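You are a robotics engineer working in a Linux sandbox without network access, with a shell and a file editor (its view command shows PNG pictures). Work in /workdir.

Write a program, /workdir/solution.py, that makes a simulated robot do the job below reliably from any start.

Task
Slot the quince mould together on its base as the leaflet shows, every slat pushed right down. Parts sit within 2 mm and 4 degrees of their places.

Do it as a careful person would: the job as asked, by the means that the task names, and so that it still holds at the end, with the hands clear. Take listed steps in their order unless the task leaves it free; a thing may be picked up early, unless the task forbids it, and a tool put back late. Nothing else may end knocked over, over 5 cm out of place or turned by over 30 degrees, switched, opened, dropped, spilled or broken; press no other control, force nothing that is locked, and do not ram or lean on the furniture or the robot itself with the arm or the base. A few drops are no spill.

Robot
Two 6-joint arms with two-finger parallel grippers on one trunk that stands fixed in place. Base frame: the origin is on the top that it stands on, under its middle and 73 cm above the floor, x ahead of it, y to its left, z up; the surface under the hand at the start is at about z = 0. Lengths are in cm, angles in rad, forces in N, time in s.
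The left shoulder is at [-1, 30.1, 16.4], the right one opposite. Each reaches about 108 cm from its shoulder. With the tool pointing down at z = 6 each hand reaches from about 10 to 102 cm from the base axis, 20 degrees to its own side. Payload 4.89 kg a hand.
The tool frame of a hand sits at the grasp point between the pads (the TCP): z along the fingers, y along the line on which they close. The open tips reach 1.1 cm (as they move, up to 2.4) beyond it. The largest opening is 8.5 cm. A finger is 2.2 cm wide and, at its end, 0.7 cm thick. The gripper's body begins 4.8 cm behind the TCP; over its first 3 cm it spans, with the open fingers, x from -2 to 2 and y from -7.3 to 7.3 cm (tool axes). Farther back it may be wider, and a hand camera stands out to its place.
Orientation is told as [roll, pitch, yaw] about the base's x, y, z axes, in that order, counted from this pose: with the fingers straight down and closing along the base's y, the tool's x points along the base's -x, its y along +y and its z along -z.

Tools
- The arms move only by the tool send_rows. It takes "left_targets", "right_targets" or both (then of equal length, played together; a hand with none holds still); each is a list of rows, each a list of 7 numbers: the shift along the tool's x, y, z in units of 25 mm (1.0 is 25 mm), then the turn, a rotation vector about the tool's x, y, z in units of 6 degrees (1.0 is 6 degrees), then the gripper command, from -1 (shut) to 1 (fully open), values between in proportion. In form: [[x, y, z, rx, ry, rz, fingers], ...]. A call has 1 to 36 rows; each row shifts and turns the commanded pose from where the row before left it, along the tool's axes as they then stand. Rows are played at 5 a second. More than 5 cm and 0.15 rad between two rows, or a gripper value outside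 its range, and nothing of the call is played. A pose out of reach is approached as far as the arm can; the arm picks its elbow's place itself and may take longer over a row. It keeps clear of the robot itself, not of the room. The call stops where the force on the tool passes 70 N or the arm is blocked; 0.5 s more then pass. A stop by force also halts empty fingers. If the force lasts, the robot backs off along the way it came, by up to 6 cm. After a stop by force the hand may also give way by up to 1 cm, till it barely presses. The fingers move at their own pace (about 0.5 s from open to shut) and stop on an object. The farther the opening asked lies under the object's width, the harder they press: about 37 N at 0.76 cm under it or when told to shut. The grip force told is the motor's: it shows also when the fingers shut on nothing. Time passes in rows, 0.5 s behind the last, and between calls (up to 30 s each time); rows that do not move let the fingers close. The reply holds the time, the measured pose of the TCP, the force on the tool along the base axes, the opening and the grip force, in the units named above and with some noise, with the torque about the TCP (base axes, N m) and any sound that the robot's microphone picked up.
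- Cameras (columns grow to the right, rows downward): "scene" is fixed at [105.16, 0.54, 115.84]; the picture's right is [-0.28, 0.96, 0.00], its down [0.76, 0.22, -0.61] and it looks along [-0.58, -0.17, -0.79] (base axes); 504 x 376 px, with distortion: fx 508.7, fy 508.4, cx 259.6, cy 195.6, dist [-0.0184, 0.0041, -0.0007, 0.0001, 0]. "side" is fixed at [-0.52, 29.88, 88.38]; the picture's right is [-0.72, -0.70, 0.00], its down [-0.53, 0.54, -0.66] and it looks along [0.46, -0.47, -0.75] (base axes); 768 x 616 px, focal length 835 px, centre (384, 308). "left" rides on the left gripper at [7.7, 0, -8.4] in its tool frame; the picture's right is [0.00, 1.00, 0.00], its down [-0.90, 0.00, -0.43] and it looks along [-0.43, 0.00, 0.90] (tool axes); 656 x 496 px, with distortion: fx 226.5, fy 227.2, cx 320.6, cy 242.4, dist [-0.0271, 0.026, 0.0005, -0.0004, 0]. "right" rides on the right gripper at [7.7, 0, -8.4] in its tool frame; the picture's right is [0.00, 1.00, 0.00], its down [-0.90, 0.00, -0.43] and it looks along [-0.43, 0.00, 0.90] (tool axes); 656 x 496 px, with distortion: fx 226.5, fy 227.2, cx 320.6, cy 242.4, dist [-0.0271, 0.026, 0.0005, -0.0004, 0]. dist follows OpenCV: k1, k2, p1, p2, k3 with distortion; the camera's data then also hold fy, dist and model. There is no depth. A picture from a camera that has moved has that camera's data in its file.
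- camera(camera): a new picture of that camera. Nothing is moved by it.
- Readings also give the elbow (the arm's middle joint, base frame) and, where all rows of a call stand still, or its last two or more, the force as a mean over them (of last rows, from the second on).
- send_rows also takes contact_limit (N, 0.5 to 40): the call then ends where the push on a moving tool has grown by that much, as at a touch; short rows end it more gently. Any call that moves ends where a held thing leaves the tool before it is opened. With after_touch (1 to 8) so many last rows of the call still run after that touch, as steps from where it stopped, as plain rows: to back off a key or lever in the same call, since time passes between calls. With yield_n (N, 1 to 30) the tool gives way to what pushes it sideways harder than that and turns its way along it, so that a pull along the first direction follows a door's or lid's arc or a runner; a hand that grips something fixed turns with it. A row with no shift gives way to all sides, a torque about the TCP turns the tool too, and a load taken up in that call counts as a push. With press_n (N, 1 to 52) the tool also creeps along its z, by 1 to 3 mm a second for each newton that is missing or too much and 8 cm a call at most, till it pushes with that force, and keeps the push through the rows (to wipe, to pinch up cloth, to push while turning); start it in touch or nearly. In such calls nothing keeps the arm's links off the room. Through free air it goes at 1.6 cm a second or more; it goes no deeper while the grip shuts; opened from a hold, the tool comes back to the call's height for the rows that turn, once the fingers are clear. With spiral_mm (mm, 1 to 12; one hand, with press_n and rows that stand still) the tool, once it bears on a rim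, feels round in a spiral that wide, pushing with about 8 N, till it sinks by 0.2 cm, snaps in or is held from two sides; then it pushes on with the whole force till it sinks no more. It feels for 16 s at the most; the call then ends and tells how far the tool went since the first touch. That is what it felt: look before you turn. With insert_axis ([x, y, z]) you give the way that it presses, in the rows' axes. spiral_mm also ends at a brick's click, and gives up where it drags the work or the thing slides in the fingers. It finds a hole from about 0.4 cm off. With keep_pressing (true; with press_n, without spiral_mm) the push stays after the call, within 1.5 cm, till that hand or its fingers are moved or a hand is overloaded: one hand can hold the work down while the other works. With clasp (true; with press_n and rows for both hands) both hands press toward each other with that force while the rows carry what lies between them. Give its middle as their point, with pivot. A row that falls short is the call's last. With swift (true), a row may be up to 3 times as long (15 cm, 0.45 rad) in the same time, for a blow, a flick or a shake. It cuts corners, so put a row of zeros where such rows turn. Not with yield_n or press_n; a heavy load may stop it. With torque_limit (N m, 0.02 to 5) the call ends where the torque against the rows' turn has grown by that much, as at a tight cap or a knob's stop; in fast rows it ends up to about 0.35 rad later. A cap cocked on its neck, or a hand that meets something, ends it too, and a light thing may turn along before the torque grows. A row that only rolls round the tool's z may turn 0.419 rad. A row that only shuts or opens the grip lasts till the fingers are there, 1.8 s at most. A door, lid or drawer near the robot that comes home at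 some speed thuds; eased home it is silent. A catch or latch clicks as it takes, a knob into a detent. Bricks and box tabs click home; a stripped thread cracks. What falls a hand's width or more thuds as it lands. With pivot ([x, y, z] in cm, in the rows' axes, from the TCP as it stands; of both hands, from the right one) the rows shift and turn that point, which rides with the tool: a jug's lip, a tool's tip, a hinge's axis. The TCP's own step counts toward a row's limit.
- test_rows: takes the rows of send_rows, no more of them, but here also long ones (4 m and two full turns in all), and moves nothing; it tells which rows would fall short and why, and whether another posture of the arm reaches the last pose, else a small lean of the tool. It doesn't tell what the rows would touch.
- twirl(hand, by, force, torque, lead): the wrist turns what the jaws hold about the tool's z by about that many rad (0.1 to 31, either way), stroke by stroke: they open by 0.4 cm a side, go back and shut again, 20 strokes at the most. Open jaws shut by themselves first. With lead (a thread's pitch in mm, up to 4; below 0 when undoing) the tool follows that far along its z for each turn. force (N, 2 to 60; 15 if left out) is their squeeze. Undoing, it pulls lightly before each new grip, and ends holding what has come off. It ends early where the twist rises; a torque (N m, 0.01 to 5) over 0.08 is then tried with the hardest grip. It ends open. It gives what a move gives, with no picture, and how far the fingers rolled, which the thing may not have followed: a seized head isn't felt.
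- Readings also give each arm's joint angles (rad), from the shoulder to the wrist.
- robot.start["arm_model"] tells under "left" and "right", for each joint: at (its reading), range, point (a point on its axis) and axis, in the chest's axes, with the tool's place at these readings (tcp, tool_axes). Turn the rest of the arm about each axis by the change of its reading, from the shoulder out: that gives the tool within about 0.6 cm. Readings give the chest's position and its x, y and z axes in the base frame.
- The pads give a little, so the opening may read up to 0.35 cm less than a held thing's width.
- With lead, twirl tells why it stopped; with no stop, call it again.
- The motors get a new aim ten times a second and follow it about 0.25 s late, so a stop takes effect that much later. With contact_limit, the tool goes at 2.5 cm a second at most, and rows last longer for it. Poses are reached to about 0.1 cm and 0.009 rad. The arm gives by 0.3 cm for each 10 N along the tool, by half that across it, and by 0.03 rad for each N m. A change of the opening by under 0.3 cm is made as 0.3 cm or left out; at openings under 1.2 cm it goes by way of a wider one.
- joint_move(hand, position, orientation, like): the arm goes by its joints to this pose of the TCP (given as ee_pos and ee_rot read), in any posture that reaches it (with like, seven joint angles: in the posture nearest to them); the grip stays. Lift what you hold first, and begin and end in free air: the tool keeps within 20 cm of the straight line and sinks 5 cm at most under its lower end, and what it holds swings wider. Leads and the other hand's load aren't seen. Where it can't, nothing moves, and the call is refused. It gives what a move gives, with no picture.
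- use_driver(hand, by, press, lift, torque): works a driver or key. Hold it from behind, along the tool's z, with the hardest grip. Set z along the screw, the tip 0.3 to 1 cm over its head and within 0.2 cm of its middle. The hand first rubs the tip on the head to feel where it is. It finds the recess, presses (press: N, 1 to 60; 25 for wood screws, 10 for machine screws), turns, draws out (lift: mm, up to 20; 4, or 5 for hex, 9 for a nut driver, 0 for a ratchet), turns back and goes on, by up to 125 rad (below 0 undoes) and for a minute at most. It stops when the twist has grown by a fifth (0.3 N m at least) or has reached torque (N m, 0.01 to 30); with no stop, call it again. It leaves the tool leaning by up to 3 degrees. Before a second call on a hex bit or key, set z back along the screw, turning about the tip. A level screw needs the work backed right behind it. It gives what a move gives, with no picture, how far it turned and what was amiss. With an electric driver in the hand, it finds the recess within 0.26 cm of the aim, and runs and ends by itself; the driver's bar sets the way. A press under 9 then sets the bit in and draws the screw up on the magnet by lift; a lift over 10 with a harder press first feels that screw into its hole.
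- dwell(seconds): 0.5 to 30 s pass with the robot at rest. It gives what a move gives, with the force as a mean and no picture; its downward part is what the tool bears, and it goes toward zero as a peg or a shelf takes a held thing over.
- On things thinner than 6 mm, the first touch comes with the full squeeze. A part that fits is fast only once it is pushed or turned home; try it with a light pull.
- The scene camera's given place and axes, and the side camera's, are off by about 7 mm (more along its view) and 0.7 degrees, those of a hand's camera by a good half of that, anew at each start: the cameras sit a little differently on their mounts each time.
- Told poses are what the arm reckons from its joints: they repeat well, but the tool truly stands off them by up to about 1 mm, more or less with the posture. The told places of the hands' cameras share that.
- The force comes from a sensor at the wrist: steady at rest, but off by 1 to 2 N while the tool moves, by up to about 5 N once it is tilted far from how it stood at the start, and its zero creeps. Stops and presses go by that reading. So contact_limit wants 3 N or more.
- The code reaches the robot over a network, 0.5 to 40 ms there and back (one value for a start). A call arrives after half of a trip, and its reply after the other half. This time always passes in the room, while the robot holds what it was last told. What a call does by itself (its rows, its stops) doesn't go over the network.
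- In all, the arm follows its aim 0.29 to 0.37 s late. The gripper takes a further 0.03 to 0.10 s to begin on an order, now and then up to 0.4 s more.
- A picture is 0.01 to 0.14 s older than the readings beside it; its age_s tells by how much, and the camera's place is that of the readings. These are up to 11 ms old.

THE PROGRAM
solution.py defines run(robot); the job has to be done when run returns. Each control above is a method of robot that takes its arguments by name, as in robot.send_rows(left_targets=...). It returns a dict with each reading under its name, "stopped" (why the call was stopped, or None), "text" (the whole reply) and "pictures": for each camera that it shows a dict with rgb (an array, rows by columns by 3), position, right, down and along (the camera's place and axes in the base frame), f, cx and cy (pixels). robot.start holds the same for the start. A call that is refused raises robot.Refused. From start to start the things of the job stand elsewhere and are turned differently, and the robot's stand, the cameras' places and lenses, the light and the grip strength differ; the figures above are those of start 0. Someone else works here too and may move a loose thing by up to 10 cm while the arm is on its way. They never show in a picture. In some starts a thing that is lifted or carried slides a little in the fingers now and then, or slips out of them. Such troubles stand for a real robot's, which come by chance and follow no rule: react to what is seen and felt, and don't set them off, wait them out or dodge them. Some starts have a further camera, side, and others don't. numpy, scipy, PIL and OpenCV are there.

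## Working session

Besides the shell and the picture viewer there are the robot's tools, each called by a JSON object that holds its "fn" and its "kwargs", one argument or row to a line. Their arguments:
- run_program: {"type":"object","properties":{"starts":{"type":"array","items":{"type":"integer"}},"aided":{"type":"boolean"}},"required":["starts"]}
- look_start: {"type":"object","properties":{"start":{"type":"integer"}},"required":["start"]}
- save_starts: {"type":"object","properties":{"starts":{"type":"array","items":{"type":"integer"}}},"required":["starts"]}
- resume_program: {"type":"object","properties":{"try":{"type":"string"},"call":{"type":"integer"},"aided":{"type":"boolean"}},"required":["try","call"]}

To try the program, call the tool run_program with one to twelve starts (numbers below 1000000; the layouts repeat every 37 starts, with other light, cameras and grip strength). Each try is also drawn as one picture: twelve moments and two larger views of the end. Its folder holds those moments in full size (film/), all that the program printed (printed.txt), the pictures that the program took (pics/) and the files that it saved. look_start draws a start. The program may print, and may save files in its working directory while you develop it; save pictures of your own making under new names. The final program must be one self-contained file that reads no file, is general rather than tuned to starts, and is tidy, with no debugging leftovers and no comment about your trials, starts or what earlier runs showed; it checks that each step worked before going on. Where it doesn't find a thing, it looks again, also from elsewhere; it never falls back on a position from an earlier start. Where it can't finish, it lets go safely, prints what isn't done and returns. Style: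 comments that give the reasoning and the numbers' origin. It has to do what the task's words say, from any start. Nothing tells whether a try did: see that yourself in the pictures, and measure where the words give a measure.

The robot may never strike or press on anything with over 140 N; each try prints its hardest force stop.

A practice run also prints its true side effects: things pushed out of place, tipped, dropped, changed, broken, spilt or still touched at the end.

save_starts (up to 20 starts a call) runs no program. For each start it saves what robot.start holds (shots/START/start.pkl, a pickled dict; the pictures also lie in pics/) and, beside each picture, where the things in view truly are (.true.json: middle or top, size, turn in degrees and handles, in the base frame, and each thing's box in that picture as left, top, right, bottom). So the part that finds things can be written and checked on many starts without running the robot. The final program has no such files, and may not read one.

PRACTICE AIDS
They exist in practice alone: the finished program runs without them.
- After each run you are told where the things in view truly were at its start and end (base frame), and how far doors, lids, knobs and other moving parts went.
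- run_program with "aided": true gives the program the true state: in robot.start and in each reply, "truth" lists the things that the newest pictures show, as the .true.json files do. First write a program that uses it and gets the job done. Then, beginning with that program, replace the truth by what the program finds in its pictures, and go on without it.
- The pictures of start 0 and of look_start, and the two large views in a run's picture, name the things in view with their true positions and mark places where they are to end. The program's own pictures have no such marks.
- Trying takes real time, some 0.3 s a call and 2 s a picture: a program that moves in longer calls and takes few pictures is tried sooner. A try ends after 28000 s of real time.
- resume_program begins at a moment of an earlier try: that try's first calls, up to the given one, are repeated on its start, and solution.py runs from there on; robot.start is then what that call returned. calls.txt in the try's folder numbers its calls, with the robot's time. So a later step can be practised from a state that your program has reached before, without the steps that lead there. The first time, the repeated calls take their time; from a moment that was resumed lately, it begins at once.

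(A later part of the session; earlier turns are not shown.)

```bash
cd /workdir; cat src/e_task.py | sed -n 1,330p
```

```text
# ------------------------------------------------------------------ the job
class Job:
    """The steps of the job. Only one arm is over the boards at a time, but for when a part changes hands."""

    def __init__(self, robot):
        self.scene = Scene()
        self.base = self.scene.base
        self.left, self.right = self.arms = Arm(robot, "left", self.scene), Arm(robot, "right", self.scene)
        # Between the arms' feet stands a mast. Its foot ends at x = 4, and a plate above that juts out to x = 8.
        mast = [box((-13, 4), (-6, 6), (0, 3)), box((-13, 8), (-6, 6), (3, 90))]
        self.stands = [self.left.foot, self.right.foot, *mast]
        self.inspected = True  # nothing has happened to the mould since it was last looked over
        self.setbacks = 0
        self.chance = np.random.default_rng(0)

    def other(self, arm):
        return self.right if arm is self.left else self.left

    def free_arms(self, y):
        """The arms that hold nothing, the one on this side first."""
        return [arm for arm in self.arms[::1 if y > TABLE_MIDDLE else -1] if arm.held is None]

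    def obstacles(self, without=None):
        """What a free hand must keep off, including the place where the other one waits with a part."""
        table = box((-50, 150), (-100, 100), (-10, 0))
        waiting = [(arm.rest @ at(z=30), np.array([14, 10, 36])) for arm in self.arms if arm.held is not None]
        return self.scene.boxes(without) + self.stands + [table] + waiting

    def look(self, arm):
        """A picture, with a check on the held part. Light changes its score by up to 30 %; a slide halves it."""
        view = arm.look()
        part = arm.held
        if part is not None:
            score, part.grasp = InHand(view, part).near(view.hand @ part.grasp)
            part.sure &= score > 0.7 * part.score
            log(" grasp", view.no, fmt(part.grasp), round(score, 2), "w", arm.read("grip_width"))  # DBG
            view.boxes.append(part.box(view.hand @ part.grasp))
        return view

    # -------------------------------------------------------------- finding the boards
    def survey(self, arm, board):
        """Look for the board from high up, from several places.

        The search begins where the board was last seen, or else before the robot for the base and on the
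        arm's own side for a holder. The hand stays between the arms' feet and the leaflet.
        """
        x, y = (30, 0) if board is self.base else (30, 22 * arm.sign)
        if board.pose is not None:
            x, y = board.pose[:2, 3]
        for dx, dy, yaw in ((0, 0, 0), (-5, 10, 0.5), (-5, -10, -0.5), (4, 20, 0), (4, -20, 0), (-9, 0, 0)):
            goal = at(np.clip(x, 28, 34) + dx, y + dy * arm.sign, SURVEY_Z, yaw * arm.sign)
            if arm.reaches(arm.route(goal, SURVEY_Z)):
                arm.travel(goal, SURVEY_Z)
                if self.scene.spot([self.look(arm)], board, search=np.inf) is not None:
                    return
        raise Setback(f"the {board.name} was not found")

    def calibrate(self, arm):
        """Find how the hand's camera truly sits, from four views of the base that have to agree.

        The camera's error turns with the hand and the base does not, so the views are turned widely.
        """
        self.other(arm).park()
        self.survey(arm, self.base)
        seen = []
        for yaw, dy in ((-1.3, 0), (0, 5), (0, -5), (1.3, 0)):
            arm.travel(at(*self.base.pose[:2, 3], CARRY_Z, yaw) @ at(3, dy))
            view = arm.look()
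            T = self.scene.spot([view], self.base, search=np.inf)
            if T is None:
                raise Setback("the base was lost from sight")
            T = fit([view], self.scene.board_model(self.base), T, [1, 1, 1, 0.1, 0.1, 0.1], (1.5, 1.5)).pose
            seen.append((view, inv(view.camera) @ T))

        def miss(x):
            # x is the camera's error (six numbers), then the base's shift and turn. Each term is taken over what
            # it may be off: 0.2 mm and 1.5 mrad for a view, 4 mm and 10 mrad for the mount, 0.2 mm for the height.
            to_base, error = inv(self.base.pose @ at(*x[6:])), pose(x[:3], x[3:6])
            each = [twist(to_base @ view.told @ error @ T) / np.repeat([0.02, 0.0015], 3) for view, T in seen]
            return np.r_[np.concatenate(each), x[:3] / 0.4, x[3:6] / 0.01, x[8] / 0.02]

        found = least_squares(miss, np.zeros(10), x_scale="jac")
        log("calib", arm.side, found.x, np.abs(found.fun).max())  # DBG
        if np.abs(found.fun).max() > 8:  # One view that is fitted 3 mm wrong gives more than that.
            raise Setback("the views of the base disagree")
        arm.eye_error = pose(found.x[:3], found.x[3:6])
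        self.base.pose = levelled(self.base.pose @ at(*found.x[6:]), BASE_TOP)
        self.scene.spot_leaflet([view for view, _ in seen])

    # -------------------------------------------------------------- taking a part from its holder
    def choose_hold(self, part):
        """An arm and a grasp that reach the part. Close to an arm's foot, the hand has to lean outward."""
        T = facing(part.holder.pose @ part.slot)
        for arm in self.free_arms(part.holder.pose[1, 3]):
            self.other(arm).park()
            for lean in (0, 0.15, 0.3):
                grasp = pitched(-lean) @ part.hold
                if arm.reaches(arm.route(T @ inv(grasp), CARRY_Z)):
                    return arm, grasp
        raise Setback(f"no arm reaches the {part.name}")

    def take(self, part):
        """Take a part from its slot, with a look just before going down and another before closing."""
        holder = part.holder
        arm, grasp = self.choose_hold(part)

        def slot():
            return facing(holder.pose @ part.slot)

        # From 5 up the tips are clear of all parts. Opened by 2, the fingers go between the neighbours.
        above = at(z=5) @ slot() @ inv(grasp)
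        arm.travel(above, opening=part.thickness + 2)
        if self.scene.spot([arm.look()], holder) is None:
            self.survey(arm, holder)
            raise Setback(f"the {holder.name} has moved")
        goal = slot() @ inv(grasp)
        if norm(goal[:2, 3] - above[:2, 3]) > 1:
            raise Setback(f"the {holder.name} has moved")
        arm.go(at(z=3.5) @ goal)
        arm.go(goal, step=0.25, contact_limit=6)

        view = arm.look()
        self.scene.spot([view], holder)
        found = self.scene.stands_at([view], part, slot())
        log(" part", view.no, fmt(inv(slot()) @ found.pose), round(found.share, 2), found.count)  # DBG
        if found.share < 0.3:
            part.lose(slot())
            raise Setback(f"the {part.name} is not in its slot")
        # Closing stands the part upright in the middle of the fingers.
        grasp = inv(view.hand) @ slot()
        grasp[1, 3] = 0
        self.close_on(arm, part, Hold(grasp, part.thickness, 0, True, 0))
        view = arm.look(free=False)
        part.score, part.grasp = InHand(view, part).near(view.hand @ grasp)
        log(" grasp", view.no, fmt(part.grasp), round(part.score, 2), "w", arm.read("grip_width"))  # DBG
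        part.sure = True
        arm.go(at(z=1.6) @ arm.aim, step=0.4)  # slowly out of the slot, which is 1.0 deep

    def close_on(self, arm, part, hold):
        """The pads give a little, so the opening may read up to 0.35 less than the width between them."""
        before = arm.opening
        if not -0.35 < arm.set_fingers(0) - hold.width < 0.25:
            log("  missed", arm.read("grip_width"), hold.width)  # DBG
            arm.set_fingers(before)
            if part.where != "hand":
                part.lose(arm.aim)
            raise Setback(f"the fingers missed the {part.name}")
        arm.held, part.where = part, "hand"
        part.grasp, part.width, part.ready = hold.grasp, hold.width, hold.ready
        part.sure, part.misses = False, 0

    # -------------------------------------------------------------- setting a part in
    def feel_grasp(self, arm, part, seat):
        """Find out how a part that may have slid sits in the fingers.

        The hand's camera sees it edge on, and tells its depth and slope badly. So it is pressed on something
        flat, where 2 N turn it level: a rail on the base between its groove and the flowers, a slat aslant
        across the rails, where it meets no notch. The picture then has to tell only its place along its length.
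        """
        if part.is_rail:
            flat = seat @ at(0, 1.3, GROOVE_DEPTH)
        else:
            flat = aslant(at(*self.base.pose[:2, 3], seat[2, 3] + part.height, yaw_of(seat)), 0.5)
        goal = flat @ inv(part.grasp)
        arm.travel(at(z=4) @ goal)
        if arm.move(at(z=-1.5) @ goal, step=0.3, contact_limit=9):
            raise Setback(f"the {part.name} met nothing below it")
        view = arm.look(free=False)
        hand = InHand(view, part)  # DBG
        level = levelled(view.hand @ part.grasp, flat[2, 3])
        log("FEEL", part.name, view.no, "was", fmt(part.grasp), "level", fmt(inv(view.hand) @ level), arm.read("wrist_force"))  # DBG
        part.score, part.grasp = InHand(view, part).along(level)
        hand.along(level); log("  felt", fmt(part.grasp), round(part.score, 2), [(float(round(G[0, 3], 2)), float(round(s, 2))) for s, G in hand.all])  # DBG
        part.sure = True

    @staticmethod
    def missed(part, how):
        """The setback of a part that did not go in. Its grasp is felt anew before the next try."""
        part.sure, part.misses = False, part.misses + 1
        return Setback(f"the {part.name} {how}")

    def line_up(self, arm, part, offset, point, tolerance):
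        """Bring the held part to offset from its seat, and this point of it to within tolerance.

        Each picture shows both the part and the base, so the camera's own error drops out. The arm
        lands at random within 0.5 mm of its aim, so it backs off and lands anew till it is close enough.
        """
        for yaw in (0, np.pi):
            first = facing(self.base.pose @ part.place, yaw)
            if arm.reaches(arm.route(first @ inv(part.grasp), CARRY_Z)):
                break
        else:
            raise Setback(f"the {arm.side} arm does not reach the place of the {part.name}")

        def seat():
            return facing(self.base.pose @ part.place, yaw_of(first))

        def approach(goal):
            arm.travel(at(z=max(3, CARRY_Z - goal[2, 3])) @ goal)

        approach(seat() @ offset @ inv(part.grasp))
        for _ in range(14):
            view = self.look(arm)
            seen = self.scene.spot([view], self.base)
            if seen is None:
                self.survey(arm, self.base)
                raise Setback("the base has moved")
            if not part.sure:
                self.feel_grasp(arm, part, seat())
                approach(seat() @ offset @ inv(part.grasp))
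                continue
            # The base's height is taken as seen, since the arm's own may be off by 1 mm.
            target = at(z=np.clip(seen[2, 3] - BASE_TOP, -0.1, 0.1)) @ seat() @ offset
            goal = target @ inv(part.grasp)
            error = apply(inv(target) @ view.hand @ part.grasp, point) - point
            turn = twist(inv(goal) @ view.hand)[3:]
            log(" err", error, turn)  # DBG
            if np.abs(turn).max() < 0.007:  # The wrist does no better, so it is left as it is.
                if (np.abs(error) < tolerance).all():
                    return
                goal[:3, :3] = arm.aim[:3, :3]
                goal[:3, 3] = view.hand[:3, 3] - target[:3, :3] @ error
            if norm(error[:2]) > 1.5:
                approach(goal)
            else:
                arm.go(at(0.4, 0.4, 0.8) @ goal, goal, rest=1)
        raise Setback(f"the {part.name} could not be lined up")

    @staticmethod
    def height_over_seat(arm, part):
        return (arm.measured() @ part.grasp)[2, 3] - BASE_TOP - MOULD_HEIGHT

    def set_rail(self, arm, part):
        """Put a rail into its groove, which has 1.2 mm of play and no lead-in.

        So the rail's near corner goes in first and slides to the groove's end. The rest follows like a blade
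        of scissors, guided by the groove's sides. The slope holds the far end 1.0 higher than that corner.
        """
        slope, inset = 0.045, 0.3
        aside = 0.8 * PLAY * DITHER[part.misses]
        corner = pose((-part.length / 2, 0, -part.height))
        hover = corner @ pose((inset, aside, GROOVE_DEPTH + 0.4), (0, -slope, 0)) @ inv(corner)
        self.line_up(arm, part, hover, corner[:3, 3], (0.1, 0.025, 0.1))
        free = arm.force()
        along = (arm.aim @ part.grasp)[:3, 0] * (1, 1, 0)

        def load():
            found = arm.force() - free
            log("  load", found, round(found @ along, 1))  # DBG
            return found

        # The corner goes 0.4 deep. A rail's end gives 1 mm for each 1.4 N, so one that lies on the rim shows well.
        arm.go(at(z=-0.8) @ arm.aim, step=0.2)
        if load()[2] > 1.8:
            raise self.missed(part, "met the groove's rim")
        for shift in (inset + 2 * PLAY, 0.15, 0.15, 0.15):
            arm.go(pose(-shift * along) @ arm.aim, step=0.2)
            if load() @ along > 1.2:
                break
        pivot = part.grasp @ corner
        arm.go(at(z=-0.05) @ arm.aim @ pivot @ pitched(slope) @ inv(pivot), step=0.12)
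        if load()[2] > 2.5:
            raise self.missed(part, "met the groove's rim with its far end")
        arm.move(pose(PLAY * along - (0, 0, GROOVE_DEPTH)) @ arm.aim, step=0.15, contact_limit=7)
        log("  down", round(self.height_over_seat(arm, part), 2))  # DBG
        if self.height_over_seat(arm, part) > GROOVE_DEPTH / 2:
            raise self.missed(part, "did not go down")
        # Easing off by PLAY only takes the push out of the arm, so the rail stays at the groove's near end.
        self.scene.shift_rail(part, -PLAY * np.sign(along @ self.base.pose[:3, 0]))

    def set_slat(self, arm, part):
        """Lower a slat from 0.9 over the rails. The notches' bevels take up 2 mm.

        Once past the bevels it may bind, as it is held off its middle. It is pushed home after it is let go.
        """
        hover = at(BEVEL * DITHER[part.misses], 0, part.height + 0.9)
        self.line_up(arm, part, hover, np.array([0, 0, -part.height]), (0.08, 0.06, 0.2))
        arm.move(at(z=-part.height - 1.3) @ arm.aim, step=0.3, contact_limit=9)
        log("  down", round(self.height_over_seat(arm, part), 2))  # DBG
        if self.height_over_seat(arm, part) > MOULD_HEIGHT - NOTCH_DEPTH - BEVEL / 2:
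            self.inspected = False
            raise self.missed(part, "did not enter the notches")

    @staticmethod
    def let_go(arm, part):
        """Leave a part in the mould. The fingers open no more than its cells allow."""
        arm.held, part.where, part.lean = None, "base", np.eye(4)
        arm.set_fingers(part.thickness + 1.2)
        arm.go(at(z=BASE_TOP + MOULD_HEIGHT + TIP + 2.5 - arm.aim[2, 3]) @ arm.aim, step=1.5, rest=1)

    def push_home(self, arm, part):
        """Press a part's middle with the shut fingertips, harder if need be. True if it is then flush.

        The tips are set aslant, so that both bear on the part and the seam between them does not lie along it.
        """
        top = aslant(facing(self.base.pose @ part.place, yaw_of(arm.aim)), np.pi / 4) @ at(z=TIP)
        arm.travel(at(z=2.5) @ top, 0, opening=0)
        for force in (12, 30):
            # The arm gives 1 cm for 33 N. When stopped it eases off, so a flush part reads about 0.1 proud.
            arm.move(at(z=-0.2 - force / 33) @ top, step=0.1, contact_limit=force)
            proud = arm.measured()[2, 3] - top[2, 3]
            log("  pushed", force, round(proud, 2), arm.read("wrist_force"))  # DBG
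            if proud < 0.2:
                break
        arm.go(at(z=2.5) @ top, step=1.5, rest=1)
        return -0.15 < proud < 0.25

    def seated(self, views, part, tolerance=SEATED):
        """Whether the pictures show the part upright in its place, both ends down."""
        seat = self.base.pose @ part.place
        found = self.scene.stands_at(views, part, seat)
        log("SEATED?", part.name, [v.no for v in views], np.abs(apply(inv(seat) @ found.pose, [0, 0, 0])), round(found.share, 2), found.count)  # DBG
        return found.share > 0.4 and part.within(found.pose, seat, tolerance)

    def set_in(self, arm, part):
        """Put the held part in its place, and check it there: a rail by sight, a slat by touch."""
        self.other(arm).park()
        (self.set_rail if part.is_rail else self.set_slat)(arm, part)
        self.let_go(arm, part)
        view = arm.look()
        self.scene.spot([view], self.base)
        if not (self.seated([view], part) if part.is_rail else self.push_home(arm, part)):
            part.lose(self.base.pose @ part.place)
            raise Setback(f"the {part.name} is not in its place")

    # -------------------------------------------------------------- after a fall
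    def views_round(self, centre):
        """A free arm, and its pictures of a spot from six sides, with the fingers opened out of the way."""
```

```bash
cd /workdir; cat src/e_task.py | sed -n 330,660p
```

```text
        """A free arm, and its pictures of a spot from six sides, with the fingers opened out of the way."""
        for arm in self.free_arms(centre[1]):
            self.other(arm).park()
            views = []
            for dx, dy, yaw in ((-7, -10, 0), (6, -5, 1.4), (-3, -3, 0.7), (-3, 3, -0.7), (6, 5, -1.4), (-7, 10, 0)):
                for back in (0, 5, -5):
                    goal = at(centre[0] + dx - back, centre[1] + dy, SEARCH_Z, yaw) @ at(-MOUNT[0, 3])
                    free = clearance(goal[None], whole_hand(MAX_OPENING), self.obstacles())[0] > 1
                    if free and arm.reaches(arm.route(goal, SEARCH_Z)):
                        arm.travel(goal, SEARCH_Z, opening=MAX_OPENING)
                        views.append(arm.look())
                        break
            if len(views) >= 4:
                return arm, views
        return None, []

    def find(self, part):
        """Look for a loose part where it was lost, then round the boards and farther out.

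        A part in plain sight scores about 0.1, and stray edges score up to 0.04. A dark part that is half
        hidden scores no better than these, so such a pose is taken only if no place has a better one.
        """
        scene = self.scene
        centres = [part.near] + [b.pose[:2, 3] + (dx, 0) for dx in (0, -12) for b in (part.holder, self.base)]
        centres += [scene.rail_holder.pose[:2, 3] + (0, 16), scene.slat_holder.pose[:2, 3] - (0, 16)]
        best, best_score, part.seen = None, 0.02, None
        for _ in range(len(centres) + 2):
            if not centres:
                break
            centre = centres.pop(0)
            _, views = self.views_round(centre)
            if not views:
                continue
            state(self, part, views)  # DBG
            scene.review(views)
            homes = self.base.pose @ part.place, part.holder.pose @ part.slot
            T, score = Search(scene, views, part).best([home @ at(z=z) for home in homes for z in (0, 0.5)])
            log("FOUND", part.name, [v.no for v in views], fmt(T @ at(z=-part.height / 2)), round(score, 3))  # DBG
            if score > best_score:
                best, best_score = T, score
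                if norm(T[:2, 3] - centre) > 11:  # Outside the ring of views it is seen too roughly to grasp.
                    centres.insert(0, T[:2, 3])
                    continue
            if best_score > 0.045:
                break
        if best is None:
            raise Trouble(f"the {part.name} was not found")
        part.seen, part.near = best, best[:2, 3]
        return best

    def by_cost(self, options, cost):
        """The cheapest first. A little chance in the order keeps a failed way from being tried for ever."""
        return sorted(options, key=lambda option: cost(option) + self.chance.uniform(0, 0.1 * self.setbacks))

    def pick_up(self, part, T):
        """Take the part as it lies at T, but not in a way that has failed. False if there is no such way."""
        def cost(option):
            # A hand on the part's edges reaches the meeting unturned if the top edge points to the other arm.
            arm, hold, Q, _ = option
            hand = Q @ inv(hold.grasp)
            return hold.cost + 0.7 * (hold.roll == arm.sign) + 0.15 * abs(yaw_of(hand)) - 0.005 * arm.sign * hand[1, 3]

        arms = self.free_arms(0)
        options = [(arm, hold, Q, opening) for hold, Q, opening in free_holds(part, T, self.obstacles(without=part))
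                   for arm in arms if (hold.ready or len(arms) == 2)
                   and not any(np.allclose(Q @ inv(hold.grasp), hand, atol=0.12) for hand in part.in_vain)]
        for arm, hold, Q, opening in self.by_cost(options, cost)[:40]:
            self.other(arm).park()
            goal = Q @ inv(hold.grasp)
            if arm.reaches(arm.route(goal @ at(z=4), SEARCH_Z) + [goal]):
                log("PICK", arm.side, "roll", hold.roll, fmt(inv(hold.grasp)), "at", fmt(goal), opening, round(cost((arm, hold, Q, 0)), 2))  # DBG
                arm.travel(goal @ at(z=4), SEARCH_Z, opening=opening)
                arm.look()
                part.in_vain.append(goal)
                arm.go(goal @ at(z=3), goal, step=0.2, contact_limit=6)
                self.close_on(arm, part, hold)
                part.in_vain.clear()
                arm.go(goal @ at(z=3), step=0.4)
                return True
        return False

    def make_room(self, part, T):
        """Slide the part clear of its neighbours, but not in a way that has failed to move it from here."""
        def cost(way):
            return way.cost + 4 * sum(norm(place - T[:3, 3]) < 1.5 and on_top == way.on_top and ahead @ way.shift > 2
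                                      for place, on_top, ahead in part.slid)

        if len(part.slid) >= 10:
            raise Trouble(f"the {part.name} did not come free")
        ways = slides(part, T, self.obstacles(without=part), self.scene.leaflet + self.stands)
        for way in self.by_cost(ways, cost)[:60]:
            end = pose(way.shift) @ way.hand
            for arm in self.free_arms(end[1, 3]):
                self.other(arm).park()
                if arm.reaches(arm.route(way.hand, SEARCH_Z) + [end, at(z=SEARCH_Z - end[2, 3]) @ end]):
                    log("SLIDE", arm.side, way.on_top, fmt(way.hand), way.shift, round(cost(way), 1))  # DBG
                    part.slid.append((T[:3, 3], way.on_top, way.shift / norm(way.shift)))
                    part.lose(pose(self.slide(arm, way)) @ T)
                    return
        raise Trouble(f"the {part.name} lies where no hand can get at it")

    @staticmethod
    def slide(arm, way):
        """Slide a part in steps of 1.5, and tell how far the hand went.

        A part slides at 0.7 N or less, and 4 N on top of it add 2. With 0.5 N more in the mean of two steps,
        it has jammed or takes a board along.
        """
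        steps, ahead = int(norm(way.shift) / 1.5) + 1, way.shift / norm(way.shift)
        arm.travel(at(z=3) @ way.hand, SEARCH_Z, opening=0)
        arm.look()
        free = arm.force()
        if arm.move(at(z=-1.0 * way.on_top) @ way.hand, step=0.2, contact_limit=4) == way.on_top:
            raise Setback("a loose part does not lie as it seemed to")
        how, pushes = {"press_n": 4} if way.on_top else {"contact_limit": 6}, []
        for _ in range(steps):
            done = arm.move(pose(way.shift / steps) @ arm.aim, step=0.3, rest=3, **how)
            log("  sliding", done, arm.read("wrist_force") - free)  # DBG
            pushes.append((free - arm.read("wrist_force")) @ ahead)
            if not done or np.mean(pushes[-2:]) > 1.2 + 2 * way.on_top:
                break
        arm.aim = arm.measured()
        gone = (arm.aim - way.hand)[:3, 3]
        arm.go(pose((0, 0, 0.5) - 0.5 * ahead) @ arm.aim, pose((0, 0, 5) - 0.5 * ahead) @ arm.aim, step=1)
        return gone

    def retrieve(self, part):
        """Find a loose part, and leave it, push it home, pick it up or make room for that, as it lies."""
        T, seat = self.find(part), self.base.pose @ part.place
        if part.within(T, seat, SEATED):
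            part.where = "base"
            return
        if part is not self.scene.todo()[0] and part.within(T, part.holder.pose @ part.slot, LEANING):
            part.where = "holder"
            return
        self.inspected = False
        locked = part.is_rail and self.scene.rails_locked()
        if locked or (not part.is_rail and part.within(T, seat, PROUD)):
            arm = self.free_arms(T[1, 3])[0]
            self.other(arm).park()
            if self.push_home(arm, part):
                part.where = "base"
                return
        if locked:
            raise Trouble(f"the {part.name} does not go down")
        if self.pick_up(part, T):
            return
        busy = [arm for arm in self.arms if arm.held is not None]
        if busy:  # It takes both hands to turn a part upright.
            self.put_down(busy[0])
            self.pick_up(part, T)
        else:
            self.make_room(part, T)

    def hand_over(self, giver, part):
        """Pass the part to the other hand, which takes it a quarter turn nearer to upright."""
        taker = self.other(giver)
        taker.park()
        part.misses += 1  # till the taker has it
        # On the way there the hand turns only as far as keeps the wrist off its end, so the part sweeps little.
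        arrival = at(yaw=np.clip(giver.yaw(), -2, 2) - giver.yaw()) @ giver.aim
        arrival[:3, 3] = MEETING
        giver.travel(arrival, SEARCH_Z)
        for _, T, hold, Q in self.by_cost(meetings(part, giver.sign), lambda way: way[0])[:20]:
            offer, goal = T @ inv(part.grasp), Q @ inv(hold.grasp)
            way = giver.route(offer, 0)
            if not giver.reaches(way):
                continue
            giver.go(*way, rest=1)
            if not taker.reaches(taker.route(goal @ at(z=9), 0) + [goal]):
                continue
            log("MEET", giver.side, fmt(offer), "taker roll", hold.roll, fmt(inv(hold.grasp)), fmt(goal))  # DBG
            taker.travel(goal @ at(z=9), 0, opening=hold.width + 3)
            giver.look()
            giver.go(offer)
            taker.look()
            taker.go(goal, step=0.3, contact_limit=6)
            self.close_on(taker, part, hold)
            giver.held = None
            giver.set_fingers(giver.read("grip_width") + 2)
            giver.go(giver.aim @ at(z=9), step=1.5)
            giver.park()
            return
        raise Setback(f"the {part.name} could not be passed to the other hand")

    def straighten(self, arm, rail):
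        """Stand a rail that leans in its groove upright, by closing the fingers on it. True if it then is."""
        goal = facing(self.base.pose @ rail.place) @ inv(rail.hold)
        arm.travel(at(z=5) @ goal, opening=rail.thickness + 3)
        arm.look()
        arm.go(at(z=3.5) @ goal)
        arm.go(goal, step=0.25, contact_limit=6)
        arm.set_fingers(0)
        log("STRAIGHTEN", rail.name, arm.read("grip_width"), arm.read("wrist_force"))  # DBG
        self.let_go(arm, rail)
        return self.seated([arm.look()], rail)

    def inspect(self):
        """Look the mould over: at the end, and after anything that may have knocked a rail aslant."""
        placed = [part for part, _ in self.scene.standing_on(self.base)]
        if placed:
            arm, views = self.views_round(self.base.pose[:2, 3])
            if not views or self.scene.spot(views, self.base, search=np.inf) is None:
                raise Setback("the base was lost from sight")
            for part in [part for part in placed if not self.seated(views, part)]:
                leans = part.is_rail and not self.scene.rails_locked() and self.seated(views, part, LEANING)
                if not (leans and self.straighten(arm, part)):
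                    part.lose(self.base.pose @ part.place)
        self.inspected = True

    def resting_place(self, arm, part):
        """Where the hand may lay its part down: in its slot if it is held upright, else where the table is clear.

        The table is at least as wide as the arms' feet stand apart. More room than 5 is of no use, so
        of such places the nearest to the base is taken.
        """
        hands = np.array([at(x, y, 1) for x in range(16, 38, 2) for y in range(-42, 43, 2)])
        body = part.box(part.flat(part.grasp))
        room = clearance(hands, [body] + whole_hand(MAX_OPENING), self.scene.boxes() + self.stands)
        cost = [0.02 * norm((self.base.pose - T)[:2, 3]) + cramped(T) for T in hands] - np.minimum(room, 5)
        slot = [facing(part.holder.pose @ part.slot) @ inv(part.grasp)] if part.ready else []
        for goal in [*slot, *hands[np.argsort(cost)[:30]]]:
            if arm.reaches(arm.route(goal, SEARCH_Z)):
                return goal
        raise Trouble(f"there is no room to lay the {part.name} down")

    def put_down(self, arm):
        """Lower a held part till it touches, let go of it and draw back."""
        part = arm.held
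        self.other(arm).park()
        if part is not None:
            goal = self.resting_place(arm, part)
            arm.travel(at(z=SEARCH_Z - goal[2, 3]) @ goal, SEARCH_Z)
            arm.look()
            arm.move(at(z=-0.2) @ goal, step=0.3, contact_limit=5)
            arm.held = None
            part.lose(arm.aim)
            part.seen = arm.aim @ part.grasp
            arm.set_fingers(part.width + 1.5)
            arm.move(arm.aim @ at(z=6), step=1)
        arm.park()

    # -------------------------------------------------------------- the whole job
    def step(self):
        """Do the next thing that is due. False once all is done."""
        for arm, holder in ((self.right, self.scene.slat_holder), (self.left, self.scene.rail_holder)):
            if arm.eye_error is None:
                self.calibrate(arm)
            if holder.pose is None:
                self.survey(arm, holder)
        todo = self.scene.todo()
        loose = [part for part in todo if part.where == "loose"]
        holding = {arm.held: arm for arm in self.arms if arm.held is not None}
        # The leaflet leaves the order of the rails free; a slat waits till all before it are in.
        due = [part for part in todo if part in holding and (part is todo[0] or part.is_rail)]
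        if any(not part.ready for part in holding):
            part, arm = holding.popitem()
            if part.misses < 2:
                self.hand_over(arm, part)
            else:  # It may have turned in the fingers.
                self.put_down(arm)
        elif loose and len(holding) < 2:
            self.retrieve(loose[-1])  # The last to have been handled lies on top.
        elif not self.inspected and len(holding) < 2:
            self.inspect()
        elif not todo:
            for arm in self.arms:
                arm.park()
            return False
        elif due and due[0].misses < len(DITHER):
            self.set_in(holding[due[0]], due[0])
            self.inspected &= len(todo) > 1
        elif due or len(holding) == 2:  # to take it anew, or to free a hand
            self.put_down(holding[(due or list(holding))[0]])
        else:
            self.take(todo[0])
        return True

    def back_out(self):
        """Draw the hands back along their fingers, an empty one first in case it is round a held part.

        Far over on the other side, the other arm may be in the way of that. Then the hand moves toward its own.
        """
        for arm in sorted(self.arms, key=lambda arm: arm.held is not None):
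            if not arm.parked:
                with suppress(Setback):
                    if not arm.move(arm.aim @ at(z=6), step=1):
                        arm.move(at(y=5 * arm.sign) @ arm.aim, step=0.4, contact_limit=4)

    def run(self):
        """The job takes 16 steps if all goes well, and a fall adds about five."""
        for arm in self.arms:
            with suppress(Setback):
                arm.travel(arm.rest, PARK_Z, opening=0)
        for _ in range(80):
            try:
                if not self.step():
                    return
            except Setback:
                log("SETBACK", repr(__import__("sys").exc_info()[1]))  # DBG
                self.setbacks += 1
                self.back_out()
                if self.setbacks > 20:
                    raise
        raise Trouble("too many tries")


def run(robot):
    job = Job(robot)
    try:
        job.run()
    except (Trouble, Setback, robot.Refused) as trouble:
        for arm in job.arms:
            with suppress(Trouble, Setback, robot.Refused):
                job.put_down(arm)
        missing = ", ".join(part.name for part in job.scene.todo())
        print(f"Not done: {trouble}.", f"Not in place: {missing}." if missing else "The mould is unchecked.")
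    finally:  # DBG
        dump()  # DBG
```

```bash
cd /workdir; cat src/d_arm.py; cat src/z_debug.py
```

```text
# ------------------------------------------------------------------ the arms
class Arm:
    """One arm. Rows add to the commanded pose, so that pose is tracked here as aim."""

    def __init__(self, robot, side, scene):
        self.robot, self.side, self.scene = robot, side, scene
        self.sign = 1 if side == "left" else -1
        self.reply = robot.start
        self.opening = MAX_OPENING
        self.bias = np.zeros(3)  # from the TCP as the readings tell it to the TCP as the pictures tell it
        self.eye_error = None
        self.aim = self.measured()
        self.held = None
        x, y = robot.start["arm_model"][side]["point"][0][:2]
        self.foot = box((x - 8, x + 8), (y - 8, y + 8), (0, 24))  # up to the shoulder

    @property
    def rest(self):
        """Where the hand waits. With the arm straight ahead, its shoulder juts out least toward the boards.

        With a part it waits near, low and 15 short of the table's side, so that the part could not fall far.
        """
        if self.held is None:
            return at(52, 34 * self.sign, PARK_Z)
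        return at(34, TABLE_MIDDLE + (TABLE_HALF - 15) * self.sign, SEARCH_Z)

    @property
    def parked(self):
        return norm(self.aim[:3, 3] - self.rest[:3, 3]) < 2

    def read(self, name):
        return np.array(self.reply[f"{self.side}_{name}"], float)

    def measured(self):
        T = np.eye(4)
        T[:3, :3] = Rotation.from_euler("xyz", self.read("ee_rot")).as_matrix()
        T[:3, 3] = self.read("ee_pos") + self.bias
        return T

    def yaw(self):
        """The hand's yaw as the wrist counts it, on past a half turn. The first and last joint tell it roughly."""
        joints = self.read("joint angles")
        rough = self.sign * (joints[-1] - joints[0])
        return rough + wrap(yaw_of(self.aim) - rough)

    def rows(self, goals, step, turn):
        """Rows of at most that step and turn through the goals, in the robot's units of 2.5 cm and 6 degrees."""
        rows = []
        for start, goal in zip([self.aim, *goals], goals):
            shift, spin = goal[:3, 3] - start[:3, 3], twist(inv(start) @ goal)[3:]
            n = max(1, int(np.ceil(max(norm(shift) / step, norm(spin) / turn))))
            for k in range(n):
                R = start[:3, :3] @ Rotation.from_rotvec(spin * k / n).as_matrix()
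                rows.append([*FLIP @ R.T @ shift / n / 2.5, *FLIP @ spin / n / np.radians(6)])
        return rows

    def targets(self, rows):
        return {f"{self.side}_targets": [[*map(float, row), 2 * self.opening / MAX_OPENING - 1] for row in rows]}

    def reaches(self, goals):
        """Whether the arm can go through the goals. Nothing moves."""
        try:
            text = self.robot.test_rows(**self.targets(self.rows(goals, 10, 0.4)))["text"]
        except self.robot.Refused:
            return False
        if "short" in text: log("  no reach", self.side, fmt(goals[-1]), text[text.find("(row"):][:70])  # DBG
        return "short" not in text

    def move(self, *goals, opening=None, step=4.0, rest=0, **limits):
        """Go through the goals in straight lines, then stand for rest rows. False if it didn't get there.

        A row may be 5 cm and 0.15 rad at the most, and a call may have 36 of them.
        """
        if opening is not None:
            self.opening = min(opening, MAX_OPENING)
        rows = self.rows(goals, step, 0.13) + [np.zeros(6)] * rest
        self.aim = goals[-1].copy() if goals else self.aim
        for k in range(0, len(rows), 36):
            self.reply = self.robot.send_rows(**self.targets(rows[k:k + 36]), **limits)
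            note(self)  # DBG
            if self.reply["stopped"] or "out of reach" in self.reply["text"]:
                self.aim = self.measured()
                self.check_hold()
                return False
        self.check_hold()
        return True

    def check_hold(self):
        """Shut fingers read zero; on the thinnest part they read 0.6, less up to 0.35 that the pads give."""
        if self.held is not None and self.read("grip_width") < 0.25:
            part, self.held = self.held, None
            part.lose(self.aim)
            raise Setback(f"the {part.name} slipped out of the fingers")

    def go(self, *goals, **how):
        """A move that is not meant to touch anything."""
        if not self.move(*goals, **how):
            raise Setback(f"the {self.side} arm was held up")

    def route(self, goal, z):
        """Up to height z, across, and down to the goal.

        A place that may be beside the leaflet is left and reached by way of x = 32, which is before it.
        The wrist turns just under half a round either way from the arm's heading, and not through the far side.
        """
        # Beyond y = 25 the shoulder swings out to x = 19 and up to z = 24, so a rail's end has to pass above it.
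        if self.held is not None and self.held.is_rail and max(abs(self.aim[1, 3]), abs(goal[1, 3])) > 25:
            z = max(z, SURVEY_Z)

        def way_out(T):
            over = at(z=max(0.0, z - T[2, 3])) @ T
            return [over, at(32 - T[0, 3]) @ over if T[0, 3] > self.scene.fence and z < PARK_Z else over]

        out, back = way_out(self.aim), way_out(goal)[::-1]
        heading = np.arctan2(goal[1, 3] - SHOULDER[1] * self.sign, goal[0, 3] - SHOULDER[0])
        start, end = np.r_[out[1][:3, 3], self.yaw()], np.r_[back[0][:3, 3], heading + wrap(yaw_of(goal) - heading)]
        # Where the straight way cuts into the space before a shoulder, which ends at x = 30, it goes round that.
        # An empty hand may go about as far in as the way's ends are, but a held part would brush the shoulder.
        allowed = 1 + max(cramped(at(*start)), cramped(at(*end))) if self.held is None else 0
        detour = cramped(at(*(start + end) / 2)) > allowed
        between = np.linspace(start, end, 2 + int(max(abs(end[3] - start[3]) / 3, detour)))[1:-1]
        if detour:
            between[:, :2] = 30, min(start[1], end[1], key=abs)
        attitude = at(yaw=-start[3]) @ pose(turn=twist(self.aim)[3:])
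        stops = [*out, *(at(*stop) @ attitude for stop in between), *back]
        return [T for T, before in zip(stops, [self.aim, *stops]) if not np.allclose(T, before)] + [goal]

    def travel(self, goal, z=CARRY_Z, **how):
        """Go by that route. A last row at rest lets the arm settle for a picture."""
        self.go(*self.route(goal, z), rest=1, **how)

    def park(self):
        if not self.parked:
            self.go(*self.route(self.rest, SEARCH_Z))

    def set_fingers(self, opening):
        """The opening that the fingers come to. They take about three rows."""
        self.move(opening=opening, rest=3)
        return float(self.read("grip_width"))

    def force(self):
        """The force on the hand as a mean at rest, where it is good to 0.5 N."""
        self.move(rest=3)
        return self.read("wrist_force")

    def look(self, free=True):
        """A picture from the hand's camera; free tells that the hand presses on nothing.

        The picture's told pose is finer than the tool's. So it also trims the aim, which drifts over long
        moves: wholly where it is off by more than the arm's scatter, and by a quarter within that.
        """
        reply = self.robot.camera(camera=self.side)
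        truth(self, reply)  # DBG
        view = View(reply["pictures"][self.side], self.eye_error, float(self.read("grip_width")))
        view.no = shot(self, reply["pictures"][self.side])  # DBG
        self.bias += 0.5 * (view.hand[:3, 3] - self.measured()[:3, 3])
        if free:
            error = twist(inv(self.aim) @ view.hand)
            error -= 0.75 * np.clip(error, -SCATTER, SCATTER)
            self.aim = self.aim @ pose(error[:3], error[3:])
        return view

import pickle, random
np.set_printoptions(precision=3, suppress=True, linewidth=200)
SHOTS = []
LOG = []
STATES = []
def log(*a): LOG.append(" ".join(str(x) for x in a))
def fmt(T):
    return "(%.2f %.2f %.2f | %.1f %.1f %.1f)" % (*T[:3, 3], *np.degrees(Rotation.from_matrix(T[:3, :3]).as_euler("xyz")))
def shot(arm, picture):
    p = {k: v for k, v in picture.items() if k != "rgb"}
    p["png"] = cv2.imencode(".png", picture["rgb"])[1]
    SHOTS.append((arm.side, p, arm.eye_error, float(arm.read("grip_width")), arm.reply["clock"]))
    return len(SHOTS) - 1
def state(job, part, views):
    sc = job.scene
    STATES.append(dict(boards=[b.pose for b in sc.boards], where=[p.where for p in sc.parts], seen=[p.seen for p in sc.parts], lean=[p.lean for p in sc.parts], shot=views[0].no, n=len(views), part=sc.parts.index(part)))
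def dump():
    pickle.dump(SHOTS, open("shots.pkl", "wb")); pickle.dump(STATES, open("states.pkl", "wb")); open("log.txt", "w").write("\n".join(LOG) + "\n")
def note(arm):
    for k, v in arm.reply.items():
        if k not in ("truth", "pictures", "text", "stopped", "clock") and not k.startswith(("left_", "right_", "chest", "stopped", "head")) and "joints allow" not in k:
            log("NOTE", arm.reply["clock"], k[:60], str(v)[:110])
    if arm.reply["stopped"] and "as was asked" not in arm.reply["stopped"]: log("STOP", arm.reply["clock"], arm.reply["stopped"][:110])
def truth(arm, reply):
    if "truth" in reply:
        t = reply["truth"]; t = t["things"] if isinstance(t, dict) else t
        log("T", len(SHOTS), arm.reply["clock"], "hand", fmt(arm.measured()), [(q["name"], q["centre"], q.get("yaw"), q.get("tilt")) for q in t if "spinner" not in q["name"]])

# practice only: MOVES(rng) gives the numbers of the steps before which a board seems to have moved (my belief is shifted)
MOVES = None
_step = Job.step
def step(self):
    if MOVES is not None:
        if not hasattr(self, "n"):
            self.n = 0; self.rng = random.Random(str(self.left.robot.start["left_ee_pos"]) + SEED); self.plan = MOVES(self.rng)
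        if self.n in self.plan and self.left.eye_error is not None:
            todo = [p for p in self.scene.parts if p.where != "base"]
            board = self.base if not todo or todo[0].where == "hand" else todo[0].holder
            a, d = self.rng.uniform(0, 7), self.rng.uniform(1, 10)
            board.pose = at(d * np.cos(a), d * np.sin(a)) @ board.pose @ at(yaw=self.rng.uniform(-0.3, 0.3))
            log("DELIBERATE MOVE", board.name, round(d, 1), round(a, 1))
        self.n += 1
    return _step(self)
Job.step = step

# deliberate drops, for practice only: DROPS(rng) gives the numbers of the carries on which the fingers open
DROPS = None
ROWS = (4, 11)
_run = run
def run(robot):
    if DROPS is None: return _run(robot)
    rng = random.Random(str(robot.start["left_ee_pos"]) + str(robot.start["right_ee_pos"]) + SEED)
    plan = DROPS(rng); count = [0]; armed = [False]
    real = robot.send_rows
    class R:
        def __getattr__(self, k): return getattr(robot, k)
        def send_rows(self, **kw):
            key = [k for k in kw if k.endswith("_targets")][0]; rows = kw[key]
            if not armed[0]: return real(**kw)
            armed[0] = False
            n = min(rng.randint(*ROWS), len(rows) + 1)
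            log("DELIBERATE DROP at row", n, "of", len(rows))
            if n > len(rows): rows = rows + [[0] * 6 + [-1]] * 3; n += 2
            real(**{key: rows[:n - 1] + [r[:6] + [-0.55] for r in (rows + [[0] * 7] * 3)[n - 1:n + 2]]})
            r = dict(real(**{key: [[0] * 6 + [-1]] * 2})); r["stopped"] = "deliberate"
            return r
    travel = Arm.travel
    def hooked(self, goal, z=CARRY_Z, **how):
        import sys
        if self.held is not None and sys._getframe(1).f_code.co_name == "approach" and self.held not in carried:
            carried.append(self.held)
            armed[0] = len(carried) - 1 in plan
        return travel(self, goal, z, **how)
    carried = []
    Arm.travel = hooked
    _run(R())
```

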